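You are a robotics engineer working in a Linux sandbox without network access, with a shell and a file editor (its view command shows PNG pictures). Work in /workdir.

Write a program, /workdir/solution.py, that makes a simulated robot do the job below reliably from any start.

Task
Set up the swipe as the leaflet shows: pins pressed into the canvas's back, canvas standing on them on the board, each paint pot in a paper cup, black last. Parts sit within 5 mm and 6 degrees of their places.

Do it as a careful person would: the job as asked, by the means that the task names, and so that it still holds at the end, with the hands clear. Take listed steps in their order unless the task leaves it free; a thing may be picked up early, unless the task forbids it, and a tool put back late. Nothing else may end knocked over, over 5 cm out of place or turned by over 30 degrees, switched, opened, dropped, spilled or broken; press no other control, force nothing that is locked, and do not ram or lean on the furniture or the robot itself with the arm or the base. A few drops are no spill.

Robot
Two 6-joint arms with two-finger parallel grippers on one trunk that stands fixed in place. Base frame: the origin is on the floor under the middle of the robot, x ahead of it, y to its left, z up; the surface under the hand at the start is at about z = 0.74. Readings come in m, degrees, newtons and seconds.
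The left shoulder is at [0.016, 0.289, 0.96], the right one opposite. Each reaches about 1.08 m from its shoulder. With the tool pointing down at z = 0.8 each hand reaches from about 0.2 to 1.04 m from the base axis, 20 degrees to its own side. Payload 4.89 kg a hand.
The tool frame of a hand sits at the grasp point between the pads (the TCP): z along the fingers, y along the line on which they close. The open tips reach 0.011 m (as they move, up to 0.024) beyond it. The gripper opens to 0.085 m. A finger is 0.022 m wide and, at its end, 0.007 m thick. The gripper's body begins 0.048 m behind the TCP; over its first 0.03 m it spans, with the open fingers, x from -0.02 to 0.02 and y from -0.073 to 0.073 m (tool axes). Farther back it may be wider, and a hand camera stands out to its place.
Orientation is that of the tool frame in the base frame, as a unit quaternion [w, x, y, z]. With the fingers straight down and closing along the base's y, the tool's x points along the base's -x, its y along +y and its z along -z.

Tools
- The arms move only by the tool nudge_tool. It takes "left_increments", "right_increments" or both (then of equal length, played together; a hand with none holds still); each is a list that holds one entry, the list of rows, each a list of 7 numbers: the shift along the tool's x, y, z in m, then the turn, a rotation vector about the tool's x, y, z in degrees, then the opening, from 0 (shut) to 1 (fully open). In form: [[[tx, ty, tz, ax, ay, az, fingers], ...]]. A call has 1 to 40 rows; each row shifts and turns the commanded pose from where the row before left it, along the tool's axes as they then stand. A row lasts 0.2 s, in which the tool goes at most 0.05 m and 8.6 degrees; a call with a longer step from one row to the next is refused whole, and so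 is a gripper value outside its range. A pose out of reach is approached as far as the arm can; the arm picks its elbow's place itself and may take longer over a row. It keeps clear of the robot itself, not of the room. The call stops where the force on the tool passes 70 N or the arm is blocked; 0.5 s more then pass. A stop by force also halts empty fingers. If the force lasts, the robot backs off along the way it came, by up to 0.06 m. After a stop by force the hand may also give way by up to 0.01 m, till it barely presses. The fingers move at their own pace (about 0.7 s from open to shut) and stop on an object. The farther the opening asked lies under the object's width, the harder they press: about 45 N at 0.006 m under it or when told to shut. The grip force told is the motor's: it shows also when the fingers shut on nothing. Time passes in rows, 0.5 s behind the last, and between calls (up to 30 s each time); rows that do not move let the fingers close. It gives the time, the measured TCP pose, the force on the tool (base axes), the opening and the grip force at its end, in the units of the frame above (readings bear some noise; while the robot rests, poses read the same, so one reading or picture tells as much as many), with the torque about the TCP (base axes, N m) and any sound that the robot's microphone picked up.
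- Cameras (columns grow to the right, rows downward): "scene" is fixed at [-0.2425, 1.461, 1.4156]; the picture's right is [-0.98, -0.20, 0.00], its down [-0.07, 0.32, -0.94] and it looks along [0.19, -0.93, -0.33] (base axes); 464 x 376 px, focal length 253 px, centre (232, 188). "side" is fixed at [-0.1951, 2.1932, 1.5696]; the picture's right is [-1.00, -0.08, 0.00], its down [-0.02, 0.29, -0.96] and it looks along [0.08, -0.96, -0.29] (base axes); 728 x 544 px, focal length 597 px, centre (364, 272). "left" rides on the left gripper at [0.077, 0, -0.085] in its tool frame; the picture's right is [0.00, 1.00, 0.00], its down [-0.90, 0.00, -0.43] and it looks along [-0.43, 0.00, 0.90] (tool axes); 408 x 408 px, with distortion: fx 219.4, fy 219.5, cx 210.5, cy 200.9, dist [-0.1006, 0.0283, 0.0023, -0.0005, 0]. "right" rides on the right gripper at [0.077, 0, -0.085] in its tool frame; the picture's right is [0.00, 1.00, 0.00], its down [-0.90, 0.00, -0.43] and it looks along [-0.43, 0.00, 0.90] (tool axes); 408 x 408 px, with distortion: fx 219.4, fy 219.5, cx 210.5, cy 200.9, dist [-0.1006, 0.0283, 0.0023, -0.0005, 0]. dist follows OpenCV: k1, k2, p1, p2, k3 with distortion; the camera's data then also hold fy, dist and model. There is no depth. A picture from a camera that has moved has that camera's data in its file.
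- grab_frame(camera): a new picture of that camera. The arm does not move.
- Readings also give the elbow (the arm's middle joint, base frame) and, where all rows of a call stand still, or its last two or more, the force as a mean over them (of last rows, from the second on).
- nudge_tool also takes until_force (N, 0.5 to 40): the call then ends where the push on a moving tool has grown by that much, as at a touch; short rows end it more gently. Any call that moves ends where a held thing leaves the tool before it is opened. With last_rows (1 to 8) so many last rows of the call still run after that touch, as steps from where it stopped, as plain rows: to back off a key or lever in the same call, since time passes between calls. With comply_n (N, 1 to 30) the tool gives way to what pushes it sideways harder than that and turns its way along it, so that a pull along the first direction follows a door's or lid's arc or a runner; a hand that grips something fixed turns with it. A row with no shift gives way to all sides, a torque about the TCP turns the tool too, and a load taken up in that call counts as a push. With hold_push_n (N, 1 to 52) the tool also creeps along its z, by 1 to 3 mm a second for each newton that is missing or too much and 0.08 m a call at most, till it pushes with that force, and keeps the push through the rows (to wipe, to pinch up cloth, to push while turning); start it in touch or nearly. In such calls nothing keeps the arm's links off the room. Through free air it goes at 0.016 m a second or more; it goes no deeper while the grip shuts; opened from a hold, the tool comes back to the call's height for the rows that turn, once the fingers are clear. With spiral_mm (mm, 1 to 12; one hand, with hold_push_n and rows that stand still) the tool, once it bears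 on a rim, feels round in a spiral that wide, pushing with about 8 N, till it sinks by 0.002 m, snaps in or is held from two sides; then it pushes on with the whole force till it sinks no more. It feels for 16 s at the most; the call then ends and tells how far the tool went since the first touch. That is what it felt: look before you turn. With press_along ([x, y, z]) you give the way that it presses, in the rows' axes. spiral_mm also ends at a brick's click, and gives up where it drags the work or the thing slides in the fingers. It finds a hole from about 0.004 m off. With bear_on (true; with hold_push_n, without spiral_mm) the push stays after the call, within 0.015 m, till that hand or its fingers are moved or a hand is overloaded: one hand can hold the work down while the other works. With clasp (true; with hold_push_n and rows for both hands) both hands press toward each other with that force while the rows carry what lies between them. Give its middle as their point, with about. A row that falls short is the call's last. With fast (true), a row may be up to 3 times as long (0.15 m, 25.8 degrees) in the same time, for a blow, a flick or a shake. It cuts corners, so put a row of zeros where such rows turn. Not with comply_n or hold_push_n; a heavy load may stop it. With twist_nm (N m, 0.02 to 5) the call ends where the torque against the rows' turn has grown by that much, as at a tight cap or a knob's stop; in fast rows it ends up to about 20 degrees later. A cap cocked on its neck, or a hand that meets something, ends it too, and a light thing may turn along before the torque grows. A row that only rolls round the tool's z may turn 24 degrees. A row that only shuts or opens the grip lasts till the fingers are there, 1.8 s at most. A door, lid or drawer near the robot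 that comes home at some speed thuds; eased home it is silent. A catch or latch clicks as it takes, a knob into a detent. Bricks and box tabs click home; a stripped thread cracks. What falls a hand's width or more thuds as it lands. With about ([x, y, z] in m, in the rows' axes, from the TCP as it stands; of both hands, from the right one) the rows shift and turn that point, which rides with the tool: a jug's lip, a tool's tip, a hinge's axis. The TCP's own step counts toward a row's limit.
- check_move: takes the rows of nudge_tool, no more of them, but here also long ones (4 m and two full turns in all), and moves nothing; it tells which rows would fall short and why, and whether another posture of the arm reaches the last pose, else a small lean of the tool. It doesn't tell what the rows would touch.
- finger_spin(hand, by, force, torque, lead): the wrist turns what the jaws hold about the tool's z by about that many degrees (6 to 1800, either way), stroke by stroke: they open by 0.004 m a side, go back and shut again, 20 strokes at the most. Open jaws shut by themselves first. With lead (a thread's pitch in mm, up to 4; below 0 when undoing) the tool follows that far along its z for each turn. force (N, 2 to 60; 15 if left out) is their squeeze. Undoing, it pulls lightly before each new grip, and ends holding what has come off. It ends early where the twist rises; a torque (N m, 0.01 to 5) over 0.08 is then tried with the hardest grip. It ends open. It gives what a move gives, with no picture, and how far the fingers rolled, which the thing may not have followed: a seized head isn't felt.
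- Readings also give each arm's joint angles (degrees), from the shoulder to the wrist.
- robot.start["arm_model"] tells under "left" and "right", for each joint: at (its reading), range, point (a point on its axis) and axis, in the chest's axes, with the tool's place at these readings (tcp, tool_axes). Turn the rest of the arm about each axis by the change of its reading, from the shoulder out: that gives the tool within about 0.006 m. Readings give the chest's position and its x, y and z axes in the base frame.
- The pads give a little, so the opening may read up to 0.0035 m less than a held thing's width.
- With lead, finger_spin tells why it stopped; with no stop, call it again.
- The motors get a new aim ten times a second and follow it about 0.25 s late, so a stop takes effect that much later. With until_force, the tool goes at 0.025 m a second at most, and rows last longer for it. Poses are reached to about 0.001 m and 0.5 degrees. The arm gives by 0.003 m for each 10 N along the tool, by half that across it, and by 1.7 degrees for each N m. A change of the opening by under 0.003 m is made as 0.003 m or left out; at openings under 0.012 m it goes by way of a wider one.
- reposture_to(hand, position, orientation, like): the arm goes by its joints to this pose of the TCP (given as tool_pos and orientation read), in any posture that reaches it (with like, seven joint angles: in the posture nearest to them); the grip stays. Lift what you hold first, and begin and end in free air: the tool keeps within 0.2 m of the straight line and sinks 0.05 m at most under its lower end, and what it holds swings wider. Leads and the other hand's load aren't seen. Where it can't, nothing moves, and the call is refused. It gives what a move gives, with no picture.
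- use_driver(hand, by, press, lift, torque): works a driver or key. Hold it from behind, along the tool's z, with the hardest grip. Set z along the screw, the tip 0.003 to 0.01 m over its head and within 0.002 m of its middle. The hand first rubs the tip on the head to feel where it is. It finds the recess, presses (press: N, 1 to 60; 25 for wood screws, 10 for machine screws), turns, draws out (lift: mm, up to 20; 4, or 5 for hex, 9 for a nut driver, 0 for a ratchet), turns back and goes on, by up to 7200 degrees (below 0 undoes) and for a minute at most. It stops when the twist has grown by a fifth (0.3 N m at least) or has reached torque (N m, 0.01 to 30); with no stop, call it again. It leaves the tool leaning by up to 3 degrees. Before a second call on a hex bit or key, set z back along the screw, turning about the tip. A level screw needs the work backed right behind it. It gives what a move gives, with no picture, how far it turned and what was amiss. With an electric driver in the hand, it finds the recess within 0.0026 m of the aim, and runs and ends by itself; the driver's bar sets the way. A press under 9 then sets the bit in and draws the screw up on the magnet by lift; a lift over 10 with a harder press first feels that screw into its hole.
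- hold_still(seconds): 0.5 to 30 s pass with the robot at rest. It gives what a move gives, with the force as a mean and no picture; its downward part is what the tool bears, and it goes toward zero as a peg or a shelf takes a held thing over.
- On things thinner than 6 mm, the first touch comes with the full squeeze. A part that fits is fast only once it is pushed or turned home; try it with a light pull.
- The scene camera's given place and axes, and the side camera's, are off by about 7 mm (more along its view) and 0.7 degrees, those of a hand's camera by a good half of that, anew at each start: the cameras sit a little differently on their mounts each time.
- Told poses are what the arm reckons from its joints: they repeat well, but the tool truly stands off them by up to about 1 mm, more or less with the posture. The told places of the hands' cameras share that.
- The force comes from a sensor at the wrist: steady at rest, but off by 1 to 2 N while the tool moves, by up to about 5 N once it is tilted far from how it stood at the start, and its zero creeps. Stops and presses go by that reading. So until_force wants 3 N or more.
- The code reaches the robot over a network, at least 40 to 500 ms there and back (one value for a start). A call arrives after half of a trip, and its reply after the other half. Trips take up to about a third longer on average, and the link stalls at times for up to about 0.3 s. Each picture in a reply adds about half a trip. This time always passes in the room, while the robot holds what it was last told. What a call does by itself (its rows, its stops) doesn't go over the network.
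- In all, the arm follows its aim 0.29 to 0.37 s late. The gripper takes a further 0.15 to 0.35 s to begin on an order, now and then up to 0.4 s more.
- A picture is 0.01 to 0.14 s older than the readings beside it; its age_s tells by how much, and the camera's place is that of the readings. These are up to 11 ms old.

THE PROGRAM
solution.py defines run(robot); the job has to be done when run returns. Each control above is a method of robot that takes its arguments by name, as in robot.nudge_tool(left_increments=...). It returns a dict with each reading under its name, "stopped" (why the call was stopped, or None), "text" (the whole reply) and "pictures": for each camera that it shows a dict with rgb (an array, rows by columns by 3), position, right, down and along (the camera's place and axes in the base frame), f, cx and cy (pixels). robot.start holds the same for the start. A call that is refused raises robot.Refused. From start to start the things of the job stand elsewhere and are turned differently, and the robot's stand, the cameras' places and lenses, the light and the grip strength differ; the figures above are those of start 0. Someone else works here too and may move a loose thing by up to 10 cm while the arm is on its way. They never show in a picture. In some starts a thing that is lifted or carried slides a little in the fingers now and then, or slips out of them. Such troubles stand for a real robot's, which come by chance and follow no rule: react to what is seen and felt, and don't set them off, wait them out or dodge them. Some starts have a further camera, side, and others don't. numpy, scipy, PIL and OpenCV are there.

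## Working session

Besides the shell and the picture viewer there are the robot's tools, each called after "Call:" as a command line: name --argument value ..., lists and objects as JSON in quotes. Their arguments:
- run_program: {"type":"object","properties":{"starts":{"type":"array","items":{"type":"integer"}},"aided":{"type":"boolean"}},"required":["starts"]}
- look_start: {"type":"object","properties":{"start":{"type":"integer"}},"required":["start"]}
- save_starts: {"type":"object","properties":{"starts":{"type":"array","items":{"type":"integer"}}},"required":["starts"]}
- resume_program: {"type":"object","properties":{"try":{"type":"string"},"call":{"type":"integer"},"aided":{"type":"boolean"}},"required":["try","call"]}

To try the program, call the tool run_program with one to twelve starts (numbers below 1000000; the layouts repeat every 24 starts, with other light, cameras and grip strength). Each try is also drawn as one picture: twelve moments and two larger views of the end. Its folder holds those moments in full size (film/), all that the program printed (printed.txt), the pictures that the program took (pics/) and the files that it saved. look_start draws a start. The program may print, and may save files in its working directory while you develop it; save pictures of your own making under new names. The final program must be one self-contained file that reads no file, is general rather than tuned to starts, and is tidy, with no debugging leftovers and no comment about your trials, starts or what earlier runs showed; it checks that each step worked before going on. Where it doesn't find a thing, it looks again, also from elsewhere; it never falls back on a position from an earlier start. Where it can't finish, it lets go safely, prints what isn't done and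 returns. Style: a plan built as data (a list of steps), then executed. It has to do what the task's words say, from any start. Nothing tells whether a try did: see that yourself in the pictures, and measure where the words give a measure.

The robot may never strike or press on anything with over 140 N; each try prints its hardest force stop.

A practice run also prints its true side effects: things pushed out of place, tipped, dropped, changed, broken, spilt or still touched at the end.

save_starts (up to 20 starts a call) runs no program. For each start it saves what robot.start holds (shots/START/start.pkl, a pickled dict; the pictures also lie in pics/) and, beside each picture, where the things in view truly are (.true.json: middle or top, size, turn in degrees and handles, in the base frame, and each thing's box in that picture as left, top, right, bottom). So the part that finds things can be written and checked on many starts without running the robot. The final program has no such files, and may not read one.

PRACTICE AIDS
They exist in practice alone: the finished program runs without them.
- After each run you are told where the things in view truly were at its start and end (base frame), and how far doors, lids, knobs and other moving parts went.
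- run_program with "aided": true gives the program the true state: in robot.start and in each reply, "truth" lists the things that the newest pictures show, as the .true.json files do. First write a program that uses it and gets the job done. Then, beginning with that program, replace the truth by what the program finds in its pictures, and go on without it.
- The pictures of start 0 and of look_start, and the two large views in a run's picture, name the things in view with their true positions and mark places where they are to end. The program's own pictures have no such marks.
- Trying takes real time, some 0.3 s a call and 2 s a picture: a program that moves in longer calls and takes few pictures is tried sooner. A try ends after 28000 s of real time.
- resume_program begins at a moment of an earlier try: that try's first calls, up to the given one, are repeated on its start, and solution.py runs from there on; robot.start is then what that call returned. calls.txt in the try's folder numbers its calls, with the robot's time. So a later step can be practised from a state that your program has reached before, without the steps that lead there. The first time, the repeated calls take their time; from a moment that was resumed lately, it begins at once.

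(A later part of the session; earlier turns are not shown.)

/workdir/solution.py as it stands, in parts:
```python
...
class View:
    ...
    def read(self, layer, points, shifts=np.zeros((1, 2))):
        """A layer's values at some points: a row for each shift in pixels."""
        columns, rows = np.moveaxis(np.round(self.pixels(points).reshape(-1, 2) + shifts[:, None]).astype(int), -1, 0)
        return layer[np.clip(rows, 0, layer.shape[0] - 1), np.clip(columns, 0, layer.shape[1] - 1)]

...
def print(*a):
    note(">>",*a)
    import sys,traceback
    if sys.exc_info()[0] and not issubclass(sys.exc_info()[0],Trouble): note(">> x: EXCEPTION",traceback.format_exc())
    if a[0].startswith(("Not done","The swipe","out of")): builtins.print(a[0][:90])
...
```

```bash
cd /workdir && ls && cat build.sh && cat debug.py && wc -l src/*.py && cat mode.py
```

```text
G.pkl
all.txt
ana.py
build.sh
debug.py
dev.py
exp.py
feat.py
held.pkl
held2.pkl
held2.py
heldstat.py
heldtest.py
layouts.pkl
lib.py
log.txt
main.py
mode.py
mount_left.pkl
mount_right.pkl
oval.py
pics
pinheld.pkl
pinheld.py
pinrev.pkl
pinrev.py
plantest.py
rack.pkl
racktest.py
resume.sh
runs
seg.sh
shots
slips.py
solution.py
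src
src_v1
src_v2
src_v3
src_v4
src_v5
src_v6
start0
sumlog.sh
t1.py
t10.py
t11.py
t12.py
t2.py
t3.py
t4.py
t5.py
t6.py
t7.py
t8.py
t9.py
tmp1.py
tools.py
troubles.sh
up.log
up.pkl
upana.py
upana2.py
upana3.py
upfeat.py
x.py
cd /workdir; cat src/*.py debug.py ${1:-/dev/null} > solution.py; python -c "import ast;ast.parse(open('solution.py').read())"


import pickle, builtins, time as _time, os as _os, base64 as _b64
np.set_printoptions(precision=4,suppress=True,linewidth=200,legacy='1.25')
_log=open('log.txt','w',buffering=1)
def note(*a): builtins.print(*a,file=_log)
def print(*a):
    note(">>",*a)
    import sys,traceback
    if sys.exc_info()[0] and not issubclass(sys.exc_info()[0],Trouble): note(">> x: EXCEPTION",traceback.format_exc())
    if a[0].startswith(("Not done","The swipe","out of")): builtins.print(a[0][:90])
_calls=[0]; _t0=_time.time(); RESUME=None; SKIP=None; DEADLINE=1e18
_drop=[]
class _Counting:
    def __init__(self,robot): self._r=robot; self.start=robot.start; self.Refused=robot.Refused
    def __getattr__(self,name):
        f=getattr(self._r,name)
        def call(**k):
            _calls[0]+=1
            if _drop and name=='nudge_tool':
                rows=[v for n,v in k.items() if n.endswith('increments')][0][0]
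                n=min(_drop.pop(),len(rows)-4); note('   DROP at row',n,'of',len(rows))
                rows[n:]=[r[:6]+[min(r[6]+0.2,1)] for r in rows[n:]]
            return f(**k)
        return call
class _Late(Exception): pass
def trace(h):
    if _time.time()>DEADLINE: raise _Late()
    p,R=h.measured(); L=h.reply
    extra=[l for l in L['text'].split('\n') if not l.startswith(('left','right','chest','time_s','truth','stopped')) and l.strip()]
    note(f"  . #{_calls[0]} {L['time_s']:.1f} {h.side[0]} {p} e{np.round((p-h.at)*1000,1)} F{h.force} g{h.gap} {h.squeeze} {(L['stopped'] or '')[:50]}",*[e[:150] for e in extra])
_n=[0]
def truth_note(view,thing,seen):
    ts=[t for t in (view.truth or []) if thing.kind in t['name'] and thing.colour in t['name']]
    if ts:
        ref=lambda x: x.at+x.axis*{'pin':0.022,'cup':0.0275,'pot':0.038}[x.kind]
        t=min(ts,key=lambda t:np.linalg.norm(ref(thing)-t['centre']))
        note('   TRUTH',thing.kind,'prior-true',np.round((ref(thing)-t['centre'])@view.tool_axes*1000,1),'tilt',round(angle_between(thing.axis,-UP)),t.get('tilt'),
             *(['seen-true',np.round((ref(seen)-t['centre'])@view.tool_axes*1000,1),round(angle_between(seen.axis,-UP))] if seen else ['gone',t['centre']]))
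def _saved_look(self):
    r=self.robot.grab_frame(camera=self.side); pic=r['pictures'][self.side]; _n[0]+=1
    v=View(pic,self.mount,self.gap,*self.measured())
    pickle.dump(dict(picture=pic,mount=self.mount.copy(),gap=v.gap,at=v.tool_at,axes=v.tool_axes,side=self.side,truth=r.get('truth')),open(f'v{_n[0]:03d}.pkl','wb'))
    note(f'  look v{_n[0]:03d} {self.side}')
    v.number=_n[0]; v.truth=r.get('truth')
    return v
Hand.look=_saved_look
def checkpoint(job,step):
    note(f'== STEP {step.name} #{_calls[0]} real {_time.time()-_t0:.0f} cpu {_time.process_time():.0f}')
    sc=dict(vars(job.scene)); sc['loose']=[vars(t) for t in sc['loose']]; sc['misses']=[]
    st=dict(calls=_calls[0],n=_n[0],scene=sc,tuned=[h.side for h in job.tuned],extra=dict(fast=job.fast,canvas_placed=job.canvas_placed,lost=job.lost,wary=job.wary),grip={h.side:g for h,g in job.canvas_grip.items()},
            hands=[{k:({a:b for a,b in v.items() if a not in('pictures','truth','arm_model')} if k=='reply' else v) for k,v in vars(h).items() if k!='robot'} for h in job.hands])
    pickle.dump(st,open(f's{_calls[0]:03d}.pkl','wb'))
_init=Job.__init__
def _job_init(self,robot):
    robot=_Counting(robot)
    if RESUME:
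        st=pickle.loads(_b64.b64decode(RESUME)); robot.start=st['hands'][0]['reply']
    _init(self,robot)
    note('cwd',_os.getcwd())
    if RESUME:
        _calls[0]=st['calls']; _n[0]=st['n']
        for h,d in zip(self.hands,st['hands']): vars(h).update(d)
        by={h.side:h for h in self.hands}
        vars(self.scene).update(st['scene']); self.scene.loose=[Thing(**t) for t in st['scene']['loose']]
        vars(self).update(st['extra']); self.tuned+=[by[s] for s in st['tuned']]; self.canvas_grip.update({by[s]:g for s,g in st['grip'].items()})
Job.__init__=_job_init
_plan=make_plan
def make_plan(job):
    plan=_plan(job)
    return [s for s in plan if not (SKIP and SKIP(job,s.name))]
_run=run
def run(robot):
    try: _run(robot)
    except _Late: print('out of real time')

_STARTS=[0.5488,0.5822,0.6467,0.5281,0.5869,0.6192,0.5441,0.5509,0.7038,0.5317,0.7072,0.556,0.6152,0.6411,0.6572,0.548,0.6126,0.5714,0.5331,0.5133,0.6522,0.5353,0.5335,0.522]
def which(job):
    x=round(job.left.robot.start['left_tool_pos'][0],4)
    return _STARTS.index(x) if x in _STARTS else -1
   147 src/a_geometry.py
   211 src/b_arms.py
   310 src/c_vision.py
   290 src/d_things.py
   182 src/e_scene.py
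   180 src/f_planner.py
   707 src/g_steps.py
    45 src/h_plan.py
  2072 total
DEADLINE=_time.time()+4800
```

```bash
cd /workdir && grep -n "note(\|trace(\|checkpoint(\|truth" src/*.py
```

```text
src/b_arms.py:115:            trace(self)
src/d_things.py:177:    note("   slab", image, frame, round(score, 2), round(share, 2))
src/e_scene.py:140:        note("   rack", states)
src/e_scene.py:181:        note("   board marks", list(marks), self.board)
src/g_steps.py:130:        note("   mount", hand.side, mount, frame, error)
src/g_steps.py:182:        truth_note(view, thing, thing)
src/g_steps.py:189:            note("   tight", (seen.at - thing.at) @ view.tool_axes * 1000, round(seen.score, 2), round(seen.evidence, 2), hand.gap, hand.squeeze)
src/g_steps.py:213:        note("   hover", thing.kind, (exact.at - thing.at) * 1000, angle_between(exact.axis, thing.axis), round(exact.score, 2), round(exact.evidence, 2))
src/g_steps.py:284:                    note("   room", other.kind, other.colour, other.at, station[2].at)
src/g_steps.py:302:            note("   plan", thing.kind, thing.colour, thing.at, thing.axis, round(thing.score, 2))
src/g_steps.py:303:            note("     ", grasp and (grasp.hand.side, grasp.style.opening, round(grasp.cost, 1), round(angle_between(grasp.axes[:, 2], -UP))),
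src/g_steps.py:328:                note("   holes", scene.lying, scene.holes, [(pin.at[:2], round(pin.score, 2)) for pin in scene.loose])
src/g_steps.py:356:        note("   draw", bearing(grasp.axes[:, 2]), at, bearing(axes[:, 2]), force)
src/g_steps.py:377:        note("   pressed", snapped, (hand.at - at) * 1000, hand.reply["time_s"], hand.reply["stopped"])
src/g_steps.py:397:        note("   touched", touched, (hand.measured()[0] - at) * 1000)
src/g_steps.py:399:        note("   pushed", snapped, (hand.measured()[0] - at) * 1000, hand.reply["text"][-200:])
src/g_steps.py:411:            note("   hole", hole, goal.at)
src/g_steps.py:472:        note("   canvas hover", seen - frame, share, cost)
src/g_steps.py:509:        note("   handover", (seen[0] - at) * 1000, turn_of(seen[1] @ axes.T), seen[2])
src/g_steps.py:534:        return at, max((tipped @ rot(axis, 180) for axis in "xy"), key=lambda flipped: np.trace(flipped.T @ like))
src/g_steps.py:556:            note("   canvas in hand", (seen[0] - at) * 1000, turn_of(seen[1] @ axes.T), seen[2])
src/g_steps.py:566:        note("   canvas down", (hand.measured()[0] - at) * 1000)
src/g_steps.py:583:            note("   standing", frame, scene.board, share)
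src/g_steps.py:645:        note("   down", (hand.measured()[0] - at) * 1000)
src/g_steps.py:648:            note("   down again", (hand.measured()[0] - at) * 1000)
src/h_plan.py:38:        checkpoint(job, step)
```

```bash
cd /workdir && cat > final.py <<'EOF'
import ast, glob
text = "".join(open(f).read() for f in sorted(glob.glob("src/*.py")))
drop = set()
for node in ast.walk(ast.parse(text)):
    if isinstance(node, ast.Expr) and isinstance(node.value, ast.Call) and getattr(node.value.func, "id", "") in ("note", "trace", "truth_note", "checkpoint"):
        drop |= set(range(node.lineno, node.end_lineno + 1))
text = "".join(l for i, l in enumerate(text.splitlines(True), 1) if i not in drop)
tree = ast.parse(text)
open("solution.py", "w").write(text)
# unused names
import collections
loads = collections.Counter(n.id for n in ast.walk(tree) if isinstance(n, ast.Name) and isinstance(n.ctx, ast.Load))
attrs = collections.Counter(n.attr for n in ast.walk(tree) if isinstance(n, ast.Attribute) and isinstance(n.ctx, ast.Load))
for n in tree.body:
    names = []
    if isinstance(n, (ast.FunctionDef, ast.ClassDef)): names = [n.name]
    if isinstance(n, ast.Assign): names = [x.id for t in n.targets for x in ast.walk(t) if isinstance(x, ast.Name)]
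    if isinstance(n, (ast.Import, ast.ImportFrom)): names = [(a.asname or a.name).split(".")[0] for a in n.names]
    for x in names:
        if not loads[x]: print("unused global", x)
    if isinstance(n, ast.ClassDef):
        for m in n.body:
            if isinstance(m, ast.FunctionDef) and not attrs[m.name] and not m.name.startswith("__"): print("unused method", n.name, m.name)
for f in ast.walk(tree):
    if isinstance(f, ast.FunctionDef):
        st = {n.id for n in ast.walk(f) if isinstance(n, ast.Name) and isinstance(n.ctx, ast.Store)} | {a.arg for a in f.args.args}
        ld = {n.id for n in ast.walk(f) if isinstance(n, ast.Name) and isinstance(n.ctx, ast.Load)}
        for x in st - ld - {"_", "self"}: print("unused local", f.name, x)
for n in ast.walk(tree):
    if isinstance(n, ast.Attribute) and isinstance(n.ctx, ast.Store) and not attrs[n.attr]: print("unused attr", n.attr, n.lineno)
print(len(text.splitlines()), "lines; longest", max(map(len, text.splitlines())))
EOF
python final.py; sed -n 1,680p solution.py
```

```text
unused attr pale 373
unused attr warm 374
unused attr red 375
2046 lines; longest 151
"""Sets up a paint swipe: pins into the canvas, canvas onto the board, cups into the rack, pots into the cups."""
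import copy
import itertools
from collections import Counter
from contextlib import contextmanager, suppress
from dataclasses import dataclass, replace
from functools import cached_property, partial

import cv2
import numpy as np
from scipy.ndimage import gaussian_filter, gaussian_filter1d
from scipy.optimize import least_squares
from scipy.spatial.distance import cdist
from scipy.spatial.transform import Rotation

# ---------------------------------------------------------------- the kit (metres; heights are in the base frame)

TABLE = 0.74

CANVAS_HALF, CANVAS_THICK, CANVAS_BAR = np.array([0.1525, 0.051]), 0.022, 0.03
CANVAS_BOX, CANVAS_BACK = np.append(CANVAS_HALF, CANVAS_THICK / 2), TABLE + CANVAS_THICK
CORNERS = np.array([[-1, -1], [-1, 1], [1, -1], [1, 1]])
HOLES = CORNERS * [0.1385, 0.037]

# The board's frame lies amid its four spots; x runs along it and y points to the rack.
WELLS = np.array([[0.068 * k, 0.114] for k in range(-2, 3)])
SPOT_RADIUS, WELL_RADIUS = 0.012, 0.0237
SPOT_FLOOR, BOARD_TOP, WELL_EDGE, RACK_TOP, WELL_FLOOR = TABLE + np.array([0.0135, 0.016, 0.032, 0.034, 0.012])
LEAFLET_ORDER = ("green", "magenta", "teal", "violet", "black")

BLOCK_BOX, BLOCK_TOP = np.array([0.09, 0.024, 0.0105]), TABLE + 0.021

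# Outlines as distances from the top and radii; a pin's needle goes on from its body to the full length.
OUTLINES = {
    "pin": np.array([[0, 9.2], [0.8, 9.8], [4, 9.8], [6.7, 6.3], [22.7, 7], [29.2, 12.6], [30.7, 12.6]]) / 1000,
    "cup": np.array([[0, 26.5], [1.3, 26.6], [2.6, 25.3], [55, 19.3]]) / 1000,
    "pot": np.array([[0, 29], [8, 29], [9, 27], [76, 16.5]]) / 1000,
}
# The height of the middle and the slope of the axis of a thing that lies on its side, and of a pin whose needle rests on an edge.
LYING, PROPPED = {"pin": (0.0115, 5.0), "cup": (0.0228, -7.7), "pot": (0.0232, -10.4)}, (0.0147, 20.5)
PIN_BODY, PIN_LENGTH = 0.031, 0.044
CANVAS_FACE = SPOT_FLOOR + PIN_BODY + CANVAS_THICK

CUP_HIGH, CUP_RIM, ASKEW_HEIGHT = 0.055, 0.0255, WELL_FLOOR + 0.035
POT_HIGH, LID_DISC = 0.076, 0.0203

# The heights of the things' tops in their places, and how far they must be lifted to pass over the others.
SEATED = {"pin": CANVAS_BACK + PIN_BODY, "cup": WELL_FLOOR + CUP_HIGH, "pot": WELL_FLOOR + 0.005 + POT_HIGH}
RISES = {"pin": 0.05, "cup": 0.08, "pot": 0.08}

UP = np.array([0.0, 0.0, 1.0])
FINGERS_DOWN = np.diag([-1.0, 1.0, -1.0])


class Trouble(Exception):
    """Something didn't work out; the step is to be tried again."""


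class Slip(Trouble):
    """A move ended because the fingers lost the feel of what they held."""


# ---------------------------------------------------------------- geometry

def unit(v):
    v = np.asarray(v, float)
    return v / np.linalg.norm(v, axis=-1, keepdims=True)


def rot(axis, deg):
    """Rotation matrices about the axis "x", "y" or "z"."""
    i = "xyz".index(axis)
    j, k = (i + 1) % 3, (i + 2) % 3
    angle = np.radians(deg)
    matrix = np.zeros(np.shape(angle) + (3, 3))
    matrix[..., i, i] = 1
    matrix[..., j, j] = matrix[..., k, k] = np.cos(angle)
    matrix[..., k, j], matrix[..., j, k] = np.sin(angle), -np.sin(angle)
    return matrix


def turn_of(matrix):
    """Rotation vector of a matrix, in degrees."""
    return np.degrees(Rotation.from_matrix(matrix).as_rotvec())


def turn_by(vector):
    return Rotation.from_rotvec(np.radians(vector)).as_matrix()


def turn_onto(a, b):
    """The shortest rotation that takes one direction to another."""
    return turn_by(unit(np.cross(a, b) + [1e-12, 0, 0]) * angle_between(a, b))


def angle_between(a, b):
    return float(np.degrees(np.arctan2(np.linalg.norm(np.cross(a, b)), np.dot(a, b))))


def heading(deg, rise=0.0):
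    return (rot("z", deg) @ rot("y", -rise))[..., 0]


def bearing(v):
    return float(np.degrees(np.arctan2(v[1], v[0])))


def wrap(deg, period=360):
    return (deg + period / 2) % period - period / 2


def at_height(xy, z):
    xy = np.asarray(xy, float)[..., :2]
    return np.concatenate([xy, np.full(xy.shape[:-1] + (1,), z)], -1)


def apart(a, b):
    """Distance in the table's plane."""
    return np.linalg.norm(np.asarray(a)[..., :2] - np.asarray(b)[..., :2], axis=-1)


def placed(frame, local):
    """Points of a flat frame (x, y, yaw) in the base frame."""
    return np.asarray(local, float) @ rot("z", frame[2])[:2, :2].T + frame[:2]


def fit_frame(local, seen):
    """The flat frame that takes the local points nearest to the seen ones."""
    local, seen = np.asarray(local, float), np.asarray(seen, float)[:, :2]
    a, b = local - local.mean(0), seen - seen.mean(0)
    yaw = bearing([np.sum(a * b), np.sum(a[:, 0] * b[:, 1] - a[:, 1] * b[:, 0])])
    return np.array([*(seen.mean(0) - rot("z", yaw)[:2, :2] @ local.mean(0)), yaw])


def facing(yaw, lean=0.0):
    """Tool pointing down, leaned toward the bearing yaw; the camera rides on the side away from that bearing."""
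    return rot("z", yaw) @ rot("y", -np.asarray(lean, float)) @ FINGERS_DOWN


def spokes(count):
    return heading(np.arange(count) * 360 / count)


def lattice(*axes):
    """All combinations of the given values, as rows."""
    return np.array(list(itertools.product(*axes)), float)


# ---------------------------------------------------------------- arms

SHOULDER = np.array([0.06, 0.42, 0.96])
MIRROR = {"left": np.array([1.0, 1.0, 1.0]), "right": np.array([1.0, -1.0, 1.0])}
UPPER_ARM, FOREARM, WRIST_SIDE, WRIST_OUT, TOOL_LENGTH = 0.425, 0.392, 0.134, 0.1, 0.242
JOINT_RANGE = np.array([[-100, 100], [-40, 105], [10, 155], [0, 268], [25, 155], [-171, 171]])
FULL_GAP = 0.085
OVERHEAD = TABLE + 0.115
CAMERA_AT = np.array([0.0768, 0.0, -0.085])


def joints_for(side, at, axes):
    """Joint angles for tool poses, with the elbow up; not a number where a pose is out of reach."""
    flip = MIRROR[side]
    axes = axes * flip * flip[:, None]
    wrist = at * flip - TOOL_LENGTH * axes[..., 2] - SHOULDER
    radius = np.hypot(wrist[..., 0], wrist[..., 1])
    with np.errstate(invalid="ignore"):
        pan = np.arctan2(wrist[..., 1], wrist[..., 0]) + np.arcsin(WRIST_SIDE / radius)
        local = rot("z", -np.degrees(pan)) @ axes @ FINGERS_DOWN
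        pitch = np.arctan2(local[..., 0, 2], local[..., 2, 2])
        out = np.sqrt(radius ** 2 - WRIST_SIDE ** 2) - WRIST_OUT * np.cos(pitch)
        up = wrist[..., 2] + WRIST_OUT * np.sin(pitch)
        elbow = np.arccos((out ** 2 + up ** 2 - UPPER_ARM ** 2 - FOREARM ** 2) / (2 * UPPER_ARM * FOREARM))
    lift = np.arctan2(out, up) - np.arctan2(FOREARM * np.sin(elbow), UPPER_ARM + FOREARM * np.cos(elbow))
    swing = np.arccos(np.clip(local[..., 1, 2], -1, 1))
    roll = np.arctan2(local[..., 1, 0], local[..., 1, 1])
    return np.degrees(np.stack([-pan, lift, elbow, lift + elbow - pitch, swing, roll], -1))


def axes_for(side, joints):
    """The tool's axes at these joint angles."""
    pan, lift, elbow, bend, swing, roll = np.moveaxis(joints, -1, 0)
    axes = rot("z", -pan) @ rot("y", lift + elbow - bend) @ rot("x", swing - 90) @ rot("z", roll) @ FINGERS_DOWN
    return axes * MIRROR[side] * MIRROR[side][:, None]


def ease(side, at, axes):
    """Degrees that the joint nearest to its limit has left at tool poses; negative where the arm can't take them."""
    joints = joints_for(side, at, axes)
    room = np.minimum(joints - JOINT_RANGE[:, 0], JOINT_RANGE[:, 1] - joints).min(-1)
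    folded = 275 - joints[..., 3] - np.maximum(np.abs(joints[..., 4] - 90) - 25, 0)
    return np.nan_to_num(np.minimum(room, folded), nan=-99.0)


def within_reach(point):
    return min(apart(point, SHOULDER * flip) for flip in MIRROR.values()) < 1.12


def tip_reach(gap):
    """How far the fingertips stand beyond the TCP."""
    return np.sqrt(0.0575 ** 2 - (gap / 2 - 0.0055) ** 2) - 0.0336


def hand_points(gap):
    """Points on the skin of the fingers, the gripper and the camera, in the tool's frame."""
    inner, tip = gap / 2, tip_reach(gap)
    finger = [lattice([-0.011, -0.0055, 0, 0.0055, 0.011], [inner, inner + 0.008], tip - np.array([0, 0.008, 0.016])),
              lattice([-0.0135, 0, 0.0135], [inner + 0.013], [tip - 0.022]),
              lattice([-0.0135, 0, 0.0135], [inner + 0.022], [tip - 0.034]),
              lattice([-0.02, 0, 0.02], [inner + 0.013, inner + 0.031], [tip - 0.047]),
              lattice([-0.02, 0.02], [0.03, 0.05, 0.07], [-0.06, -0.085])]
    body = [at_height(0.045 * spokes(12), z) for z in (-0.068, -0.11, -0.15)]
    wrist = [at_height(0.06 * spokes(12), z) for z in (-0.19, -0.24, -0.29)]
    camera = CAMERA_AT + lattice(*[[-0.02, 0, 0.02]] * 3)
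    return np.vstack([*finger, np.vstack(finger) * [1, -1, 1], *body, *wrist, camera])


class Hand:
    """One arm, with the pose that it was last told, what it carries and what is known of its camera's mount."""

    def __init__(self, robot, side):
        self.robot, self.side, self.reply = robot, side, robot.start
        self.at, self.axes = self.measured()
        self.opening = min(self.gap, FULL_GAP)
        self.load = np.zeros((0, 3))
        self.mount = np.zeros(6)

    def measured(self):
        w, x, y, z = self.reply[self.side + "_orientation"]
        return np.array(self.reply[self.side + "_tool_pos"], float), Rotation.from_quat([x, y, z, w]).as_matrix()

    @property
    def gap(self):
        return float(self.reply[self.side + "_finger_gap"])

    @property
    def squeeze(self):
        return float(self.reply[self.side + "_gripper_force"])

    @property
    def force(self):
        return np.array(self.reply[self.side + "_contact_force"], float)

    def play(self, poses, pace=0.04, still=2, **options):
        """Goes straight from pose to pose (None pauses); tells why the move was stopped, if it was."""
        rest = [0.0] * 6 + [float(np.clip(self.opening / FULL_GAP, 0, 1))]
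        rows, at, axes = [], self.at, self.axes
        for pose in poses:
            if pose is None:
                rows.append((rest, at, axes))
                continue
            shift, turn = pose[0] - at, turn_of(axes.T @ pose[1])
            count = int(max(np.linalg.norm(shift) / pace, np.linalg.norm(turn) / 8)) + 1
            for _ in range(count):
                row = [*map(float, axes.T @ shift / count), *map(float, turn / count), rest[6]]
                at, axes = at + shift / count, axes @ turn_by(turn / count)
                rows.append((row, at, axes))
        rows += [(rest, at, axes)] * still
        for first in range(0, len(rows), 40):
            part = rows[first:first + 40]
            self.reply = self.robot.nudge_tool(**{self.side + "_increments": [[row for row, _, _ in part]]}, **options)
            self.at, self.axes = part[-1][1:]
            if self.reply["stopped"] or np.linalg.norm(self.measured()[0] - self.at) > 0.02:
                self.at, self.axes = self.measured()
                return self.reply["stopped"] or "fell short"
        return None

    def go(self, at, axes=None, pace=0.04):
        self.follow([(np.asarray(at, float), self.axes if axes is None else axes)], pace)

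    def follow(self, poses, pace=0.04):
        stopped = self.play(poses, pace)
        if stopped:
            raise (Slip if "left the tool" in stopped else Trouble)(f"the {self.side} arm didn't get through: {stopped}")

    def shift(self, by, pace=0.04):
        self.go(self.at + by, pace=pace)

    def arrive(self, at, axes, within=0.0006):
        """Goes to a near pose, making up for how far the arm stands off what it is told."""
        for _ in range(3):
            now, turned = self.measured()
            if np.linalg.norm(at - now) < within and np.linalg.norm(turn_of(axes @ turned.T)) < 0.6:
                break
            self.go(self.at + at - now, axes @ turned.T @ self.axes, 0.01)

    def feel(self, by, force, pace=0.005):
        """Goes on till the push has grown by a force; tells whether it met something."""
        return self.play([(self.at + by, self.axes)], pace, until_force=force) is not None

    def sink_to(self, z):
        """Goes down by feel, after a touch once more to a little above the height; tells whether it got there."""
        return any(not self.feel(UP * (aim - self.measured()[0][2]), 5) or self.measured()[0][2] < aim + 0.002 for aim in (z, z + 0.0012))

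    def fingers(self, gap):
        """Opens or shuts the fingers, going on where a soft thing has made them halt."""
        self.opening = gap
        if self.play([], still=1) and abs(self.gap - gap) > 0.002:
            self.play([], still=1)

    def press(self, force, still=3, **options):
        """Presses straight down; tells whether something snapped home."""
        self.play([], still=still, hold_push_n=force, press_along=[*map(float, -UP @ self.axes)], **options)
        self.at, self.axes = self.measured()
        return "snap" in self.reply["text"]

    def pull(self, force, rise):
        """Pulls upward with about a force till the hand has risen that far; tells whether it has."""
        goal, unloaded = self.measured()[0][2] + rise, self.force[2]
        for _ in range(30):
            stopped = self.play([(self.at + UP * 0.00035 * (force + 3 + self.force[2] - unloaded), self.axes)], 0.001, still=25)
            if stopped or self.measured()[0][2] > goal:
                return not stopped
        return False

    def travel(self, at, axes, floor, upright=False):
        """Goes up till hand and load are above the floor's height, across, and down to a pose."""
        start, goal = joints_for(self.side, self.at, self.axes), joints_for(self.side, at, axes)
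        if np.isnan(goal).any():
            raise Trouble(f"the {self.side} arm can't reach {np.round(at, 3)}")
        if np.isnan(start).any():
            start = np.delete(self.reply[self.side + "_joint angles"], 2)
        count = int(max(np.abs(goal - start).max() / 6, np.linalg.norm(at - self.at) / 0.035)) + 1
        shares = np.linspace(0, 1, count + 1)
        turns = axes_for(self.side, start + shares[:, None] * (goal - start))
        places = self.at + shares[:, None] * (at - self.at)
        if upright:
            spins = turns @ self.axes.T
            yaws = np.degrees(np.arctan2(spins[:, 1, 0] - spins[:, 0, 1], spins[:, 0, 0] + spins[:, 1, 1]))
            level = rot("z", yaws) @ self.axes
            if (ease(self.side, places, level) > 0).all():
                turns = level
        lowest = (turns[:, 2] @ np.vstack([hand_points(self.opening), self.load]).T).min(1)
        places[:, 2] = np.maximum(places[:, 2], floor - lowest)
        for _ in range(15):
            short = np.nan_to_num(joints_for(self.side, places, turns)[:, 2]) < JOINT_RANGE[2, 0]
            places[short, :2] += 0.004 * unit((SHOULDER * MIRROR[self.side] - places[short])[:, :2])
        poses = list(zip(places, turns))
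        rise = [None] * 2 * int(places[0, 2] > self.at[2] + 0.005)
< truncated lines 343-422 >
... pixels.reshape(-1, pixels.shape[-2], 2)
        values = cv2.remap(getattr(self, image), grid[..., 0], grid[..., 1], cv2.INTER_LINEAR, borderMode=cv2.BORDER_REPLICATE)
        return values.reshape(pixels.shape[:-1] + getattr(self, image).shape[2:])

    @cached_property
    def runs(self):
        """The direction of the edge at each pixel, as a complex number of twice its angle; near zero where there is only grain."""
        tone = cv2.GaussianBlur(self.tone, (0, 0), 1.0)
        slope = np.gradient(tone, axis=1) + 1j * np.gradient(tone, axis=0)
        return gaussian_filter((slope ** 2).sum(-1) / ((np.abs(slope) ** 2).sum(-1) + 0.02 ** 2), 1.0)

    def read(self, layer, points, shifts=np.zeros((1, 2))):
        """A layer's values at some points: a row for each shift in pixels."""
        columns, rows = np.moveaxis(np.round(self.pixels(points).reshape(-1, 2) + shifts[:, None]).astype(int), -1, 0)
        return layer[np.clip(rows, 0, layer.shape[0] - 1), np.clip(columns, 0, layer.shape[1] - 1)]

    def grain(self, point):
        """The size of a pixel at a point."""
        return float(np.linalg.norm(point - self.eye) / self.focal[0])


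class Plane:
    """A view redrawn as a map of a level plane."""

    def __init__(self, view, image, z, around, reach, step):
        axis = np.arange(-reach, reach, step)
        self.step = step
        self.grid = at_height(np.stack(np.meshgrid(around[0] + axis, around[1] + axis, indexing="ij"), -1), z)
        self.values = cv2.GaussianBlur(view.sample(image, self.grid), (0, 0), 0.6)
        self.shown = view.shows(self.grid).astype(np.float32)

    def shifted(self, layer, offset):
        shift = np.array([[1, 0, -offset[1] / self.step], [0, 1, -offset[0] / self.step]])
        return cv2.warpAffine(layer, shift, layer.shape[::-1])

    def match(self, probes, full, share):
        """How well each point fits a pattern of probes: an offset that is high in the image, then offsets that are lower."""
        total, squares, count = np.zeros((3,) + self.values.shape, np.float32)
        for high, *lower in probes:
            seen = self.shifted(self.shown, high) * self.shifted(self.shown, lower[-1]) > 0.99
            contrast = self.shifted(self.values, high) - sum(self.shifted(self.values, low) for low in lower) / len(lower)
            vote = seen * np.tanh(contrast / full)
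            total += vote
            squares += vote * vote
            count += seen
        mean = total / np.maximum(count, 1)
        spread = np.sqrt(np.maximum(squares / np.maximum(count, 1) - mean * mean, 0))
        return (mean - 0.5 * spread) * (count >= share * len(probes)) * (0.7 + 0.3 * count / len(probes))


# Round features: the image they show in, a radius that is light, radii that are darker, the contrast that counts fully.
MARKS = {
    "hole": ("light", (0.0085, 0.0), 0.25),
    "spot": ("light", (0.008, 0.018), 0.4),
    "well": ("light", (0.028, 0.018), 0.3),
    "rim": ("light", (0.0255, 0.021, 0.03), 0.08),
    "lid": ("pale", (0.025, 0.015), 0.4),
}


def find_marks(view, kind, z, around, reach, least, most=12):
    """Round features of a kind in the plane z, as rows of x, y, z and score, the best first."""
    image, radii, full = MARKS[kind]
    plane = Plane(view, image, z, around, reach + 0.035, 0.001 if reach < 0.15 else 0.0015)
    score = cv2.GaussianBlur(plane.match(spokes(20)[:, None] * np.array(radii)[:, None], full, 0.7), (0, 0), 1.0)
    window = np.ones((2 * int(min(radii[0], 0.02) / plane.step) + 1,) * 2, np.uint8)
    peaks = (score >= cv2.dilate(score, window)) & (score > least) & (apart(plane.grid, around) < reach)
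    found = np.column_stack([plane.grid[peaks], score[peaks]])
    return found[np.argsort(-found[:, 3])][:most]


def find_slab(view, image, half, z, around, reach, taken):
    """The level rectangle that stands out best in an image, outside the prisms that are taken, as its frame and its score."""
    plane = Plane(view, image, z, around, reach + half[0], 0.003)
    sides = np.vstack([lattice(np.linspace(-0.85, 0.85, 6), [-1, 1]), lattice([-1, 1], [-0.5, 0, 0.5])])
    outward = np.trunc(sides)
    probes = np.stack([sides * half - 0.007 * outward, sides * half + 0.018 * outward], 1)
    yaws = np.arange(-90.0, 90, 5)
    scores = np.array([cv2.GaussianBlur(plane.match(placed([0, 0, yaw], probes), 0.25, 0.75), (0, 0), 2) for yaw in yaws])
    scores[:, (apart(plane.grid, around) > reach) | (clearance(at_height(plane.grid, TABLE), taken) < 0.01)] = -1
    turn, row, column = np.unravel_index(scores.argmax(), scores.shape)
    return np.array([*plane.grid[row, column, :2], yaws[turn]]), float(scores.max())


def fit_ring(view, image, centre, radius, shape, slack=0.004):
    """Fits a level circle to an edge (shape +1: lighter outside, -1: darker outside) or a light ridge (shape 0).

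    Gives its centre, its radius and the share of it that was seen, or None."""
    centre, ways = np.array(centre[:3], float), spokes(48)
    step, blur = 0.0002, max(0.0005, 0.6 * view.grain(centre))
    for span in (slack, max(0.002, 2 * blur)):
        radii = radius + np.arange(-span - 3 * blur, span + 3 * blur, step)
        points = centre + ways[:, None] * radii[:, None]
        profile = gaussian_filter1d(view.sample(image, points).astype(float), blur / step, axis=1, mode="nearest")
        slope = np.gradient(profile, axis=1)
        strength = shape * slope if shape else -np.gradient(slope, axis=1)
        strength[:, np.abs(radii - radius) > span] = -1
        best, top = radii[strength.argmax(1)], strength.max(1)
        usable = view.shows(centre + ways * radius) & (top > 0.15 * np.percentile(top, 75))
        if usable.sum() < 20:
            return None
        design, found = at_height(ways, 1.0)[usable], best[usable]
        triples = np.random.default_rng(0).integers(0, len(found), (60, 3))
        guesses = np.einsum("nij,nj->ni", np.linalg.pinv(design[triples]), found[triples])
        tolerance = max(0.0005, 0.6 * blur)
        errors = np.minimum(np.abs(guesses @ design.T - found), 1.5 * tolerance)
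        fit = guesses[(errors ** 2).sum(1).argmin()]
        for _ in range(3):
            good = np.abs(design @ fit - found) < 1.5 * tolerance
            if good.sum() < 16:
                return None
            fit = np.linalg.lstsq(design[good], found[good], rcond=None)[0]
        centre[:2] += fit[:2]
        radius = fit[2]
    return centre, radius, good.sum() / len(ways)


def fit_hole(view, centre):
    """The middle of one of the canvas's holes near a point, or None."""
    centre = np.array(centre[:3], float)
    axis = np.arange(-0.0105, 0.0106, 0.0003)
    offsets = at_height(np.stack(np.meshgrid(axis, axis), -1), 0.0)
    radius = np.linalg.norm(offsets, axis=-1)
    border, design = (radius > 0.0075) & (radius < 0.0105), at_height(offsets, 1.0)
    for _ in range(5):
        patch = view.sample("light", centre + offsets)
        dark = design @ np.linalg.lstsq(design[border], patch[border], rcond=None)[0] - patch
        depth = dark[radius < 0.005].max()
        weight = np.maximum(dark - 0.3 * depth, 0) * (radius < 0.0065)
        if depth < 0.12:
            return None
        centre += np.tensordot(weight, offsets, 2) / weight.sum()
    return centre if view.shows(centre + 0.007 * spokes(8)).all() and dark[border].std() < 0.25 * depth else None


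def fit_spot(view, centre):
    ring = fit_ring(view, "light", centre, SPOT_RADIUS, -1)
    return ring[0] if ring and ring[2] > 0.6 and abs(ring[1] - SPOT_RADIUS) < 0.002 else None


def fit_well(view, centre):
    ring = fit_ring(view, "light", centre, WELL_RADIUS, 1, 0.005)
    return ring[0] if ring and ring[2] > 0.5 and abs(ring[1] - WELL_RADIUS) < 0.003 else None


def match_frames(local, candidates, tolerance):
    """Frames that lay a pattern on found points (a list of them for each of its points), as (matches, frame), best first."""
    results = []
    for i, j in itertools.combinations(range(len(local)), 2):
        length = apart(local[i], local[j])
        for a, b in itertools.product(candidates[i], candidates[j]):
            if abs(apart(a, b) - length) < tolerance + 0.02 * length:
                pairs = {}
                for k, (point, found) in enumerate(zip(placed(fit_frame(local[[i, j]], [a, b]), local), candidates)):
                    if len(found) and apart(found, point).min() < 2 * tolerance + 0.01 * length:
                        pairs[k] = found[apart(found, point).argmin()]
                if len(pairs) > 1:
                    frame = fit_frame(local[list(pairs)], list(pairs.values()))
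                    error = apart(placed(frame, local[list(pairs)]), list(pairs.values())).sum()
                    results.append((len(pairs) - error / (4 * tolerance), pairs, frame))
    return [(pairs, frame) for _, pairs, frame in sorted(results, key=lambda result: -result[0])]


def round_edges(outline, at, axes, eye):
    """Points and outward normals on the silhouette of a turned body, whose outline runs from at along its z; axes may squash it."""
    eye = np.linalg.solve(axes, eye - at)
    s, r = outline.T
    ring, ways = spokes(24), np.diff(outline, axis=0, prepend=[[s[0], 0]], append=[[s[-1], 0]])
    axial, radial = unit(ways[:, ::-1] * [-1, 1]).T
    points, tangents = [], []
    for k in range(len(outline)):
        rim = ring * r[k] + UP * s[k]
        before, after = (np.sum((ring * radial[i] + UP * axial[i]) * (eye - rim), 1) for i in (k, k + 1))
        points += list(rim[before * after < 0])
        tangents += list(np.cross(UP, ring)[before * after < 0])
        cosine = (r[k] + axial[k + 1] / max(radial[k + 1], 1e-6) * (s[k] - eye[2])) / np.hypot(*eye[:2])
        if k + 1 < len(outline) and abs(cosine) < 1:
            count = int(np.linalg.norm(ways[k + 1]) / (0.25 * r[k]))
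            for way in heading(bearing(eye) + np.degrees(np.arccos(cosine)) * np.array([-1, 1])):
                run = way * ways[k + 1, 1] + UP * ways[k + 1, 0]
                points += [way * r[k] + UP * s[k] + run * (i + 0.5) / count for i in range(count)]
                tangents += [run] * count
    points = np.array(points)
    normals = unit(np.cross(tangents, points - eye))
    normals *= np.sign(np.sum(normals * (points - UP * np.clip(points[:, 2:], s[0] + 0.002, s[-1] - 0.002)), 1))[:, None]
    rays = points[:, None] + unit(points - eye)[:, None] * np.linspace(-s[-1], s[-1], 61)[:, None]
    hidden = np.hypot(rays[..., 0], rays[..., 1]) < np.interp(rays[..., 2], s, r, left=0, right=0) - 0.0008
    free = ~(hidden & (rays[..., 2] > s[0] + 0.0005) & (rays[..., 2] < s[-1] - 0.0005)).any(1)
    return points[free] @ axes.T + at, unit(normals[free] @ np.linalg.inv(axes))


def box_edges(half, at, axes, eye):
    """Points and outward normals on the silhouette of a box."""
    eye = (eye - at) @ axes
    points, normals = [], []
    for along, signs in itertools.product(range(3), CORNERS):
        across = [(along + 1) % 3, (along + 2) % 3]
        if np.prod(eye[across] * signs - half[across]) < 0:
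            edge = np.zeros((int(half[along] / 0.006) + 1, 3))
            edge[:, across], edge[:, along] = half[across] * signs, np.linspace(-1, 1, len(edge)) * (half[along] - 0.007)
            normal = unit(np.cross(np.eye(3)[along], edge[0] - eye))
            points += list(edge)
            normals += [normal * np.sign(normal @ edge[0])] * len(edge)
    return np.array(points) @ axes.T + at, np.array(normals) @ axes.T


def fit_outline(view, edges, at, axes, spread, slack, image="tone", shape=0):
    """Moves a body till its edges lie on edges of the picture (shape +1: higher outside, -1: lower outside, 0: any).

    The columns of spread are the likely errors of the given pose, as shifts and turns in radians.
    Gives the pose and the share of the edges in view that were found."""
    state, start, grain = np.zeros(spread.shape[1]), (at, axes), view.grain(at)
    share = 0.0
    for span in np.maximum(slack * np.array([1, 1, 0.6, 0.35, 0.2, 0.1, 0]), 1.8 * grain):
        points, normals = edges(at, axes, view.eye)
        shown = view.shows(points)
        if shown.sum() < 12:
            return at, axes, 0.0
        points, normals = points[shown], normals[shown]
        offsets = np.arange(-int(4 * span / grain) - 6, int(4 * span / grain) + 7) * grain / 4
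        profile = view.sample(image, points[:, None] + normals[:, None] * offsets[:, None]).astype(float)
        slope = 4 * gaussian_filter1d(profile, 2.0, axis=1, order=1, mode="nearest")
        strength = np.maximum(shape * slope, 0) if shape else np.linalg.norm(slope, axis=-1)
        peaks = (strength >= np.roll(strength, 1, 1)) & (strength > np.roll(strength, -1, 1)) & (np.abs(offsets) <= span)
        best = (peaks * np.minimum(strength, 0.1 + 0.3 * strength) * np.exp(-(offsets / span) ** 2)).argmax(1)
        before, top, after = (strength[np.arange(len(best)), (best + i) % len(offsets)] for i in (-1, 0, 1))
        found = offsets[best] + grain / 8 * np.clip((after - before) / (2 * top - before - after + 1e-9), -1, 1)
        sure = peaks[np.arange(len(best)), best] * np.clip(top / 0.02 - 0.5, 0, 1)
        design = np.hstack([normals, np.cross(points - at, normals)]) @ spread / grain
        step = np.zeros_like(state)
        for scale in np.geomspace(span / grain, max(0.5, 0.15 * span / grain), 5):
            weight = sure / (1 + ((found / grain - design @ step) / scale) ** 2) ** 2
            step = np.linalg.solve(design.T * weight @ design + np.eye(len(state)), design.T * weight @ found / grain - state)
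        share = float(np.mean(sure * (np.abs(found / grain - design @ step) < 0.9)))
        state += step
        motion = spread @ state
        at, axes = start[0] + motion[:3], turn_by(np.degrees(motion[3:])) @ start[1]
    return at, axes, share


def edge_votes(view, runs, points, normals, shifts=np.zeros((1, 2))):
    """How well a picture's edges run along an outline's points, from -1 to 1, and the outline's directions in the picture."""
    along = np.angle((view.pixels(points + 0.001 * np.cross(normals, unit(points - view.eye))) - view.pixels(points)) @ [1, 1j])
    return -(view.read(runs, points, shifts) * np.exp(-2j * along)).real, along


def leeway(shifts, turns, axes=np.eye(3)):
    """Likely errors of a pose, in metres along and degrees about the given axes."""
    return np.kron(np.eye(2), axes) * np.concatenate([shifts, np.radians(turns)])


# ---------------------------------------------------------------- finding things in a picture

BOARD_MARKS = np.vstack([HOLES, WELLS])
BOARD_HEIGHTS = np.array([SPOT_FLOOR] * len(HOLES) + [WELL_EDGE] * len(WELLS))


def board_points(frame):
    return np.column_stack([placed(frame, BOARD_MARKS), BOARD_HEIGHTS])


def see_board(view, around, reach, filled=()):
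    """The board's frame and its spots and wells in view, by their numbers, or None; filled gives the wells that hold cups."""
```

```bash
cd /workdir && cp solution.py clean_v1.py && echo "DEADLINE=_time.time()+4800" > mode.py && sh build.sh mode.py && cat troubles.sh seg.sh && sh seg.sh 042_start82 28 40 220; sh seg.sh 042_start82 175 200 220
```

```text
for s in "$@"; do echo "--- $s"; awk '/^  \. #/{n=$2} /^== STEP/{st=$3" "$4} /^>>/{ if ($0 !~ /The swipe/) { sub(/^>> [^:]*: /,""); sub(/the commanded pose.*/,""); printf " [%s %s: %s]", st, n, substr($0,1,70)}} END{print ""}' runs/$s/log.txt; done
# usage: sh seg.sh run from to
awk -v a=$2 -v b=$3 '/^  \. #/{n=substr($2,2)+0} /^== STEP/{match($0,/#[0-9]+/); n=substr($0,RSTART+1,RLENGTH-1)+0} n>=a && n<=b' runs/$1/log.txt | sed -E 's/ +/ /g; s/\[ /[/g; s/ \]/]/g; s/stopped in row ([0-9]+) \([a-z]+ hand\):/@\1/; s/; the commanded pose.*//' | cut -c1-${4:-150}
 . #29 84.2 l [0.8073 0.4454 0.805] e[-0.1 0.9 0.4] F[-0.5 0.1 0.] g0.0384 0.0 
 . #30 87.1 l [0.8073 0.4454 0.7654] e[-0.1 0.9 0.5] F[-0.4 -0.3 0.1] g0.0384 0.0 
 . #31 89.4 l [0.8072 0.4454 0.7653] e[-0.2 0.9 0.4] F[-0.1 -0.1 0.] g0.0195 35.4 
 . #32 95.3 l [1.0048 0.1965 0.8239] e[-0.8 0.6 -0.1] F[0.5 1. 1.2] g0.0195 35.6 
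 look v014 left
 TRUTH pin prior-true [1. 0.7 -0.8] tilt 0 1 seen-true [1. 0.7 -0.8] 0
 tight [0.0874 -0.0406 0.1562] 0.4 0.65 0.0195 35.6
 hole [1.0196 0.1896 0.762] [1.0201 0.1896 0.793]
>> pin 1 pressed into the canvas: the pin has slid in the fingers
 look v015 left
 TRUTH pin prior-true [1. 0.7 -0.8] tilt 0 1 seen-true [1. 0.7 -0.8] 0
 tight [0.043 0.0078 0.0982] 0.48 0.58 0.0195 35.6
 . #35 103.4 l [0.9425 0.1337 0.7946] e[-1. 0.8 0.3] F[0.8 0.7 0.8] g0.0195 35.9 
 look v016 left
 TRUTH pin prior-true [-0.8 0.7 -1.4] tilt 95 94 seen-true [-0.8 0.7 -1.4] 95
 tight [0.121 -0.2536 0.0841] 0.76 0.84 0.0195 35.9
 . #37 105.2 l [0.9438 0.1338 0.789] e[-0.3 1.2 0.3] F[1. 0.7 1.] g0.0195 36.1 
 . #38 108.3 l [0.9437 0.1339 0.7645] e[-0.4 1.3 3.7] F[1.2 0.3 2.1] g0.0195 35.9 @12 the force on the to
 . #39 109.8 l [0.9437 0.134 0.7646] e[0. 0.1 0.1] F[0.8 0.6 1.4] g0.0303 0.0 
 . #40 111.8 l [0.9436 0.134 0.8039] e[-0.1 0.1 -0.6] F[0.6 0.9 1.2] g0.0303 0.1 
 . #175 495.5 l [0.8326 0.2326 1.0666] e[0.8 2.4 2.3] F[-0.2 0.8 0.2] g0.0852 0.1 
 look v068 left
 . #177 501.3 l [0.9487 0.1173 0.8877] e[-0.5 1.5 1.7] F[-0.4 1.2 0.5] g0.0852 0.0 
 look v069 left
 plan pin [0.9423 0.1246 0.7502] [-0.0781 -0.9931 0.0872] 0.85
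 ('left', 0.038, 4.6, 50) None
 . #179 510.0 l [0.943 0.133 0.8074] e[0.1 1.2 2.1] F[0. 1.4 1.2] g0.0384 0.2 
 look v070 left
 hover pin [0.5823 1.2992 0.] 0.2947284663504578 0.83 0.81
 . #181 511.8 l [0.943 0.133 0.8056] e[-0.4 1. 2.4] F[0.4 1. 1.] g0.0384 0.1 
 . #182 514.9 l [0.9429 0.1321 0.765] e[-0.5 0.1 2.1] F[0.2 1.2 1.4] g0.0384 0.1 
 . #183 517.2 l [0.9429 0.1321 0.7651] e[-0.5 0.1 2.2] F[0.2 1.2 1.3] g0.0195 36.4 
 . #184 524.4 l [1.0112 0.1939 0.8289] e[-0.2 0.4 6.1] F[-2.7 -0.4 7.] g0.0195 36.3 
 look v071 left
 TRUTH pin prior-true [0.6 -0.4 -0.7] tilt 0 1 seen-true [0.6 -0.4 -0.7] 0
 tight [0.0829 0.2808 0.1616] 0.42 0.81 0.0195 36.3
 hole None [1.0264 0.1972 0.793]
 . #186 530.0 l [0.8933 0.2134 0.972] e[0.3 1.4 1.9] F[-0.4 0.8 -0.4] g0.0195 35.7 
 look v072 left
 holes [0.8949 0.2364 3.1602] ['pin', 'empty', 'pin', 'pin'] [(array([1.0552, 0.2061]), 0.61), (array([1.0417, 0.2821]), 0.53), (array([1.0506, 0.2578]), 0.65)]
>> pin 4 pressed into the canvas: the hole isn't free
 look v073 left
 TRUTH pin prior-true [0.2 0.2 -0.8] tilt 45 44 seen-true [0.2 0.2 -0.8] 45
 tight [-0.1194 0.0486 0.0242] 0.72 0.82 0.0195 35.7
 . #189 537.9 l [0.6227 0.2194 0.7931] e[0.1 1.7 3.1] F[-0.3 0.7 0.6] g0.0195 36.1 
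 look v074 left
 TRUTH pin prior-true [-1. -0.7 -1.3] tilt 95 96 seen-true [-1. -0.7 -1.3] 95
 tight [0.0906 0.0858 0.1733] 0.76 0.77 0.0195 36.1
 . #191 539.8 l [0.6224 0.217 0.7852] e[0.1 1.1 3.2] F[-0.2 0.7 0.5] g0.0195 35.9 
 . #192 542.4 l [0.6226 0.2171 0.7649] e[0.3 1.2 11.1] F[-0.2 0.6 1.6] g0.0195 36.2 @10 the force on the to
 . #193 543.9 l [0.6226 0.2171 0.7649] e[0. 0. 0.] F[-0.1 0.7 0.7] g0.0303 0.0 
 . #194 546.0 l [0.6224 0.2169 0.8048] e[-0.2 -0.2 -0.1] F[-0.5 1.2 0.2] g0.0303 0.0 
 . #195 547.9 l [0.6224 0.2169 0.8454] e[-0.2 -0.2 0.5] F[-0.5 1.1 0.1] g0.0303 0.0 
 . #196 553.6 l [0.9002 0.2134 0.9701] e[-0.2 -2.5 -0.] F[-0.8 0.4 -0.1] g0.0849 0.2 
 look v075 left
 holes [0.8947 0.2364 3.1367] ['pin', 'empty', 'pin', 'pin'] [(array([0.6295, 0.2212]), 0.72), (array([1.0552, 0.2061]), 0.47), (array([1.0506, 0.2578]), 0.51)]
== STEP pin 4 pressed into the canvas #197 real 604 cpu 58
 . #198 559.6 l [0.7488 0.1288 1.0676] e[-0.7 -1.3 0.4] F[-0.6 0.8 -0.6] g0.0849 0.0 
 look v076 left
 . #200 564.4 l [0.6691 0.2296 0.8844] e[0.2 -0.5 0.5] F[-0.6 0.5 0.1] g0.0849 0.0 
 look v077 left
 plan pin [0.6299 0.2215 0.7502] [0.8286 0.5531 0.0872] 0.78
 ('left', 0.038, 3.3, 50) None
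```

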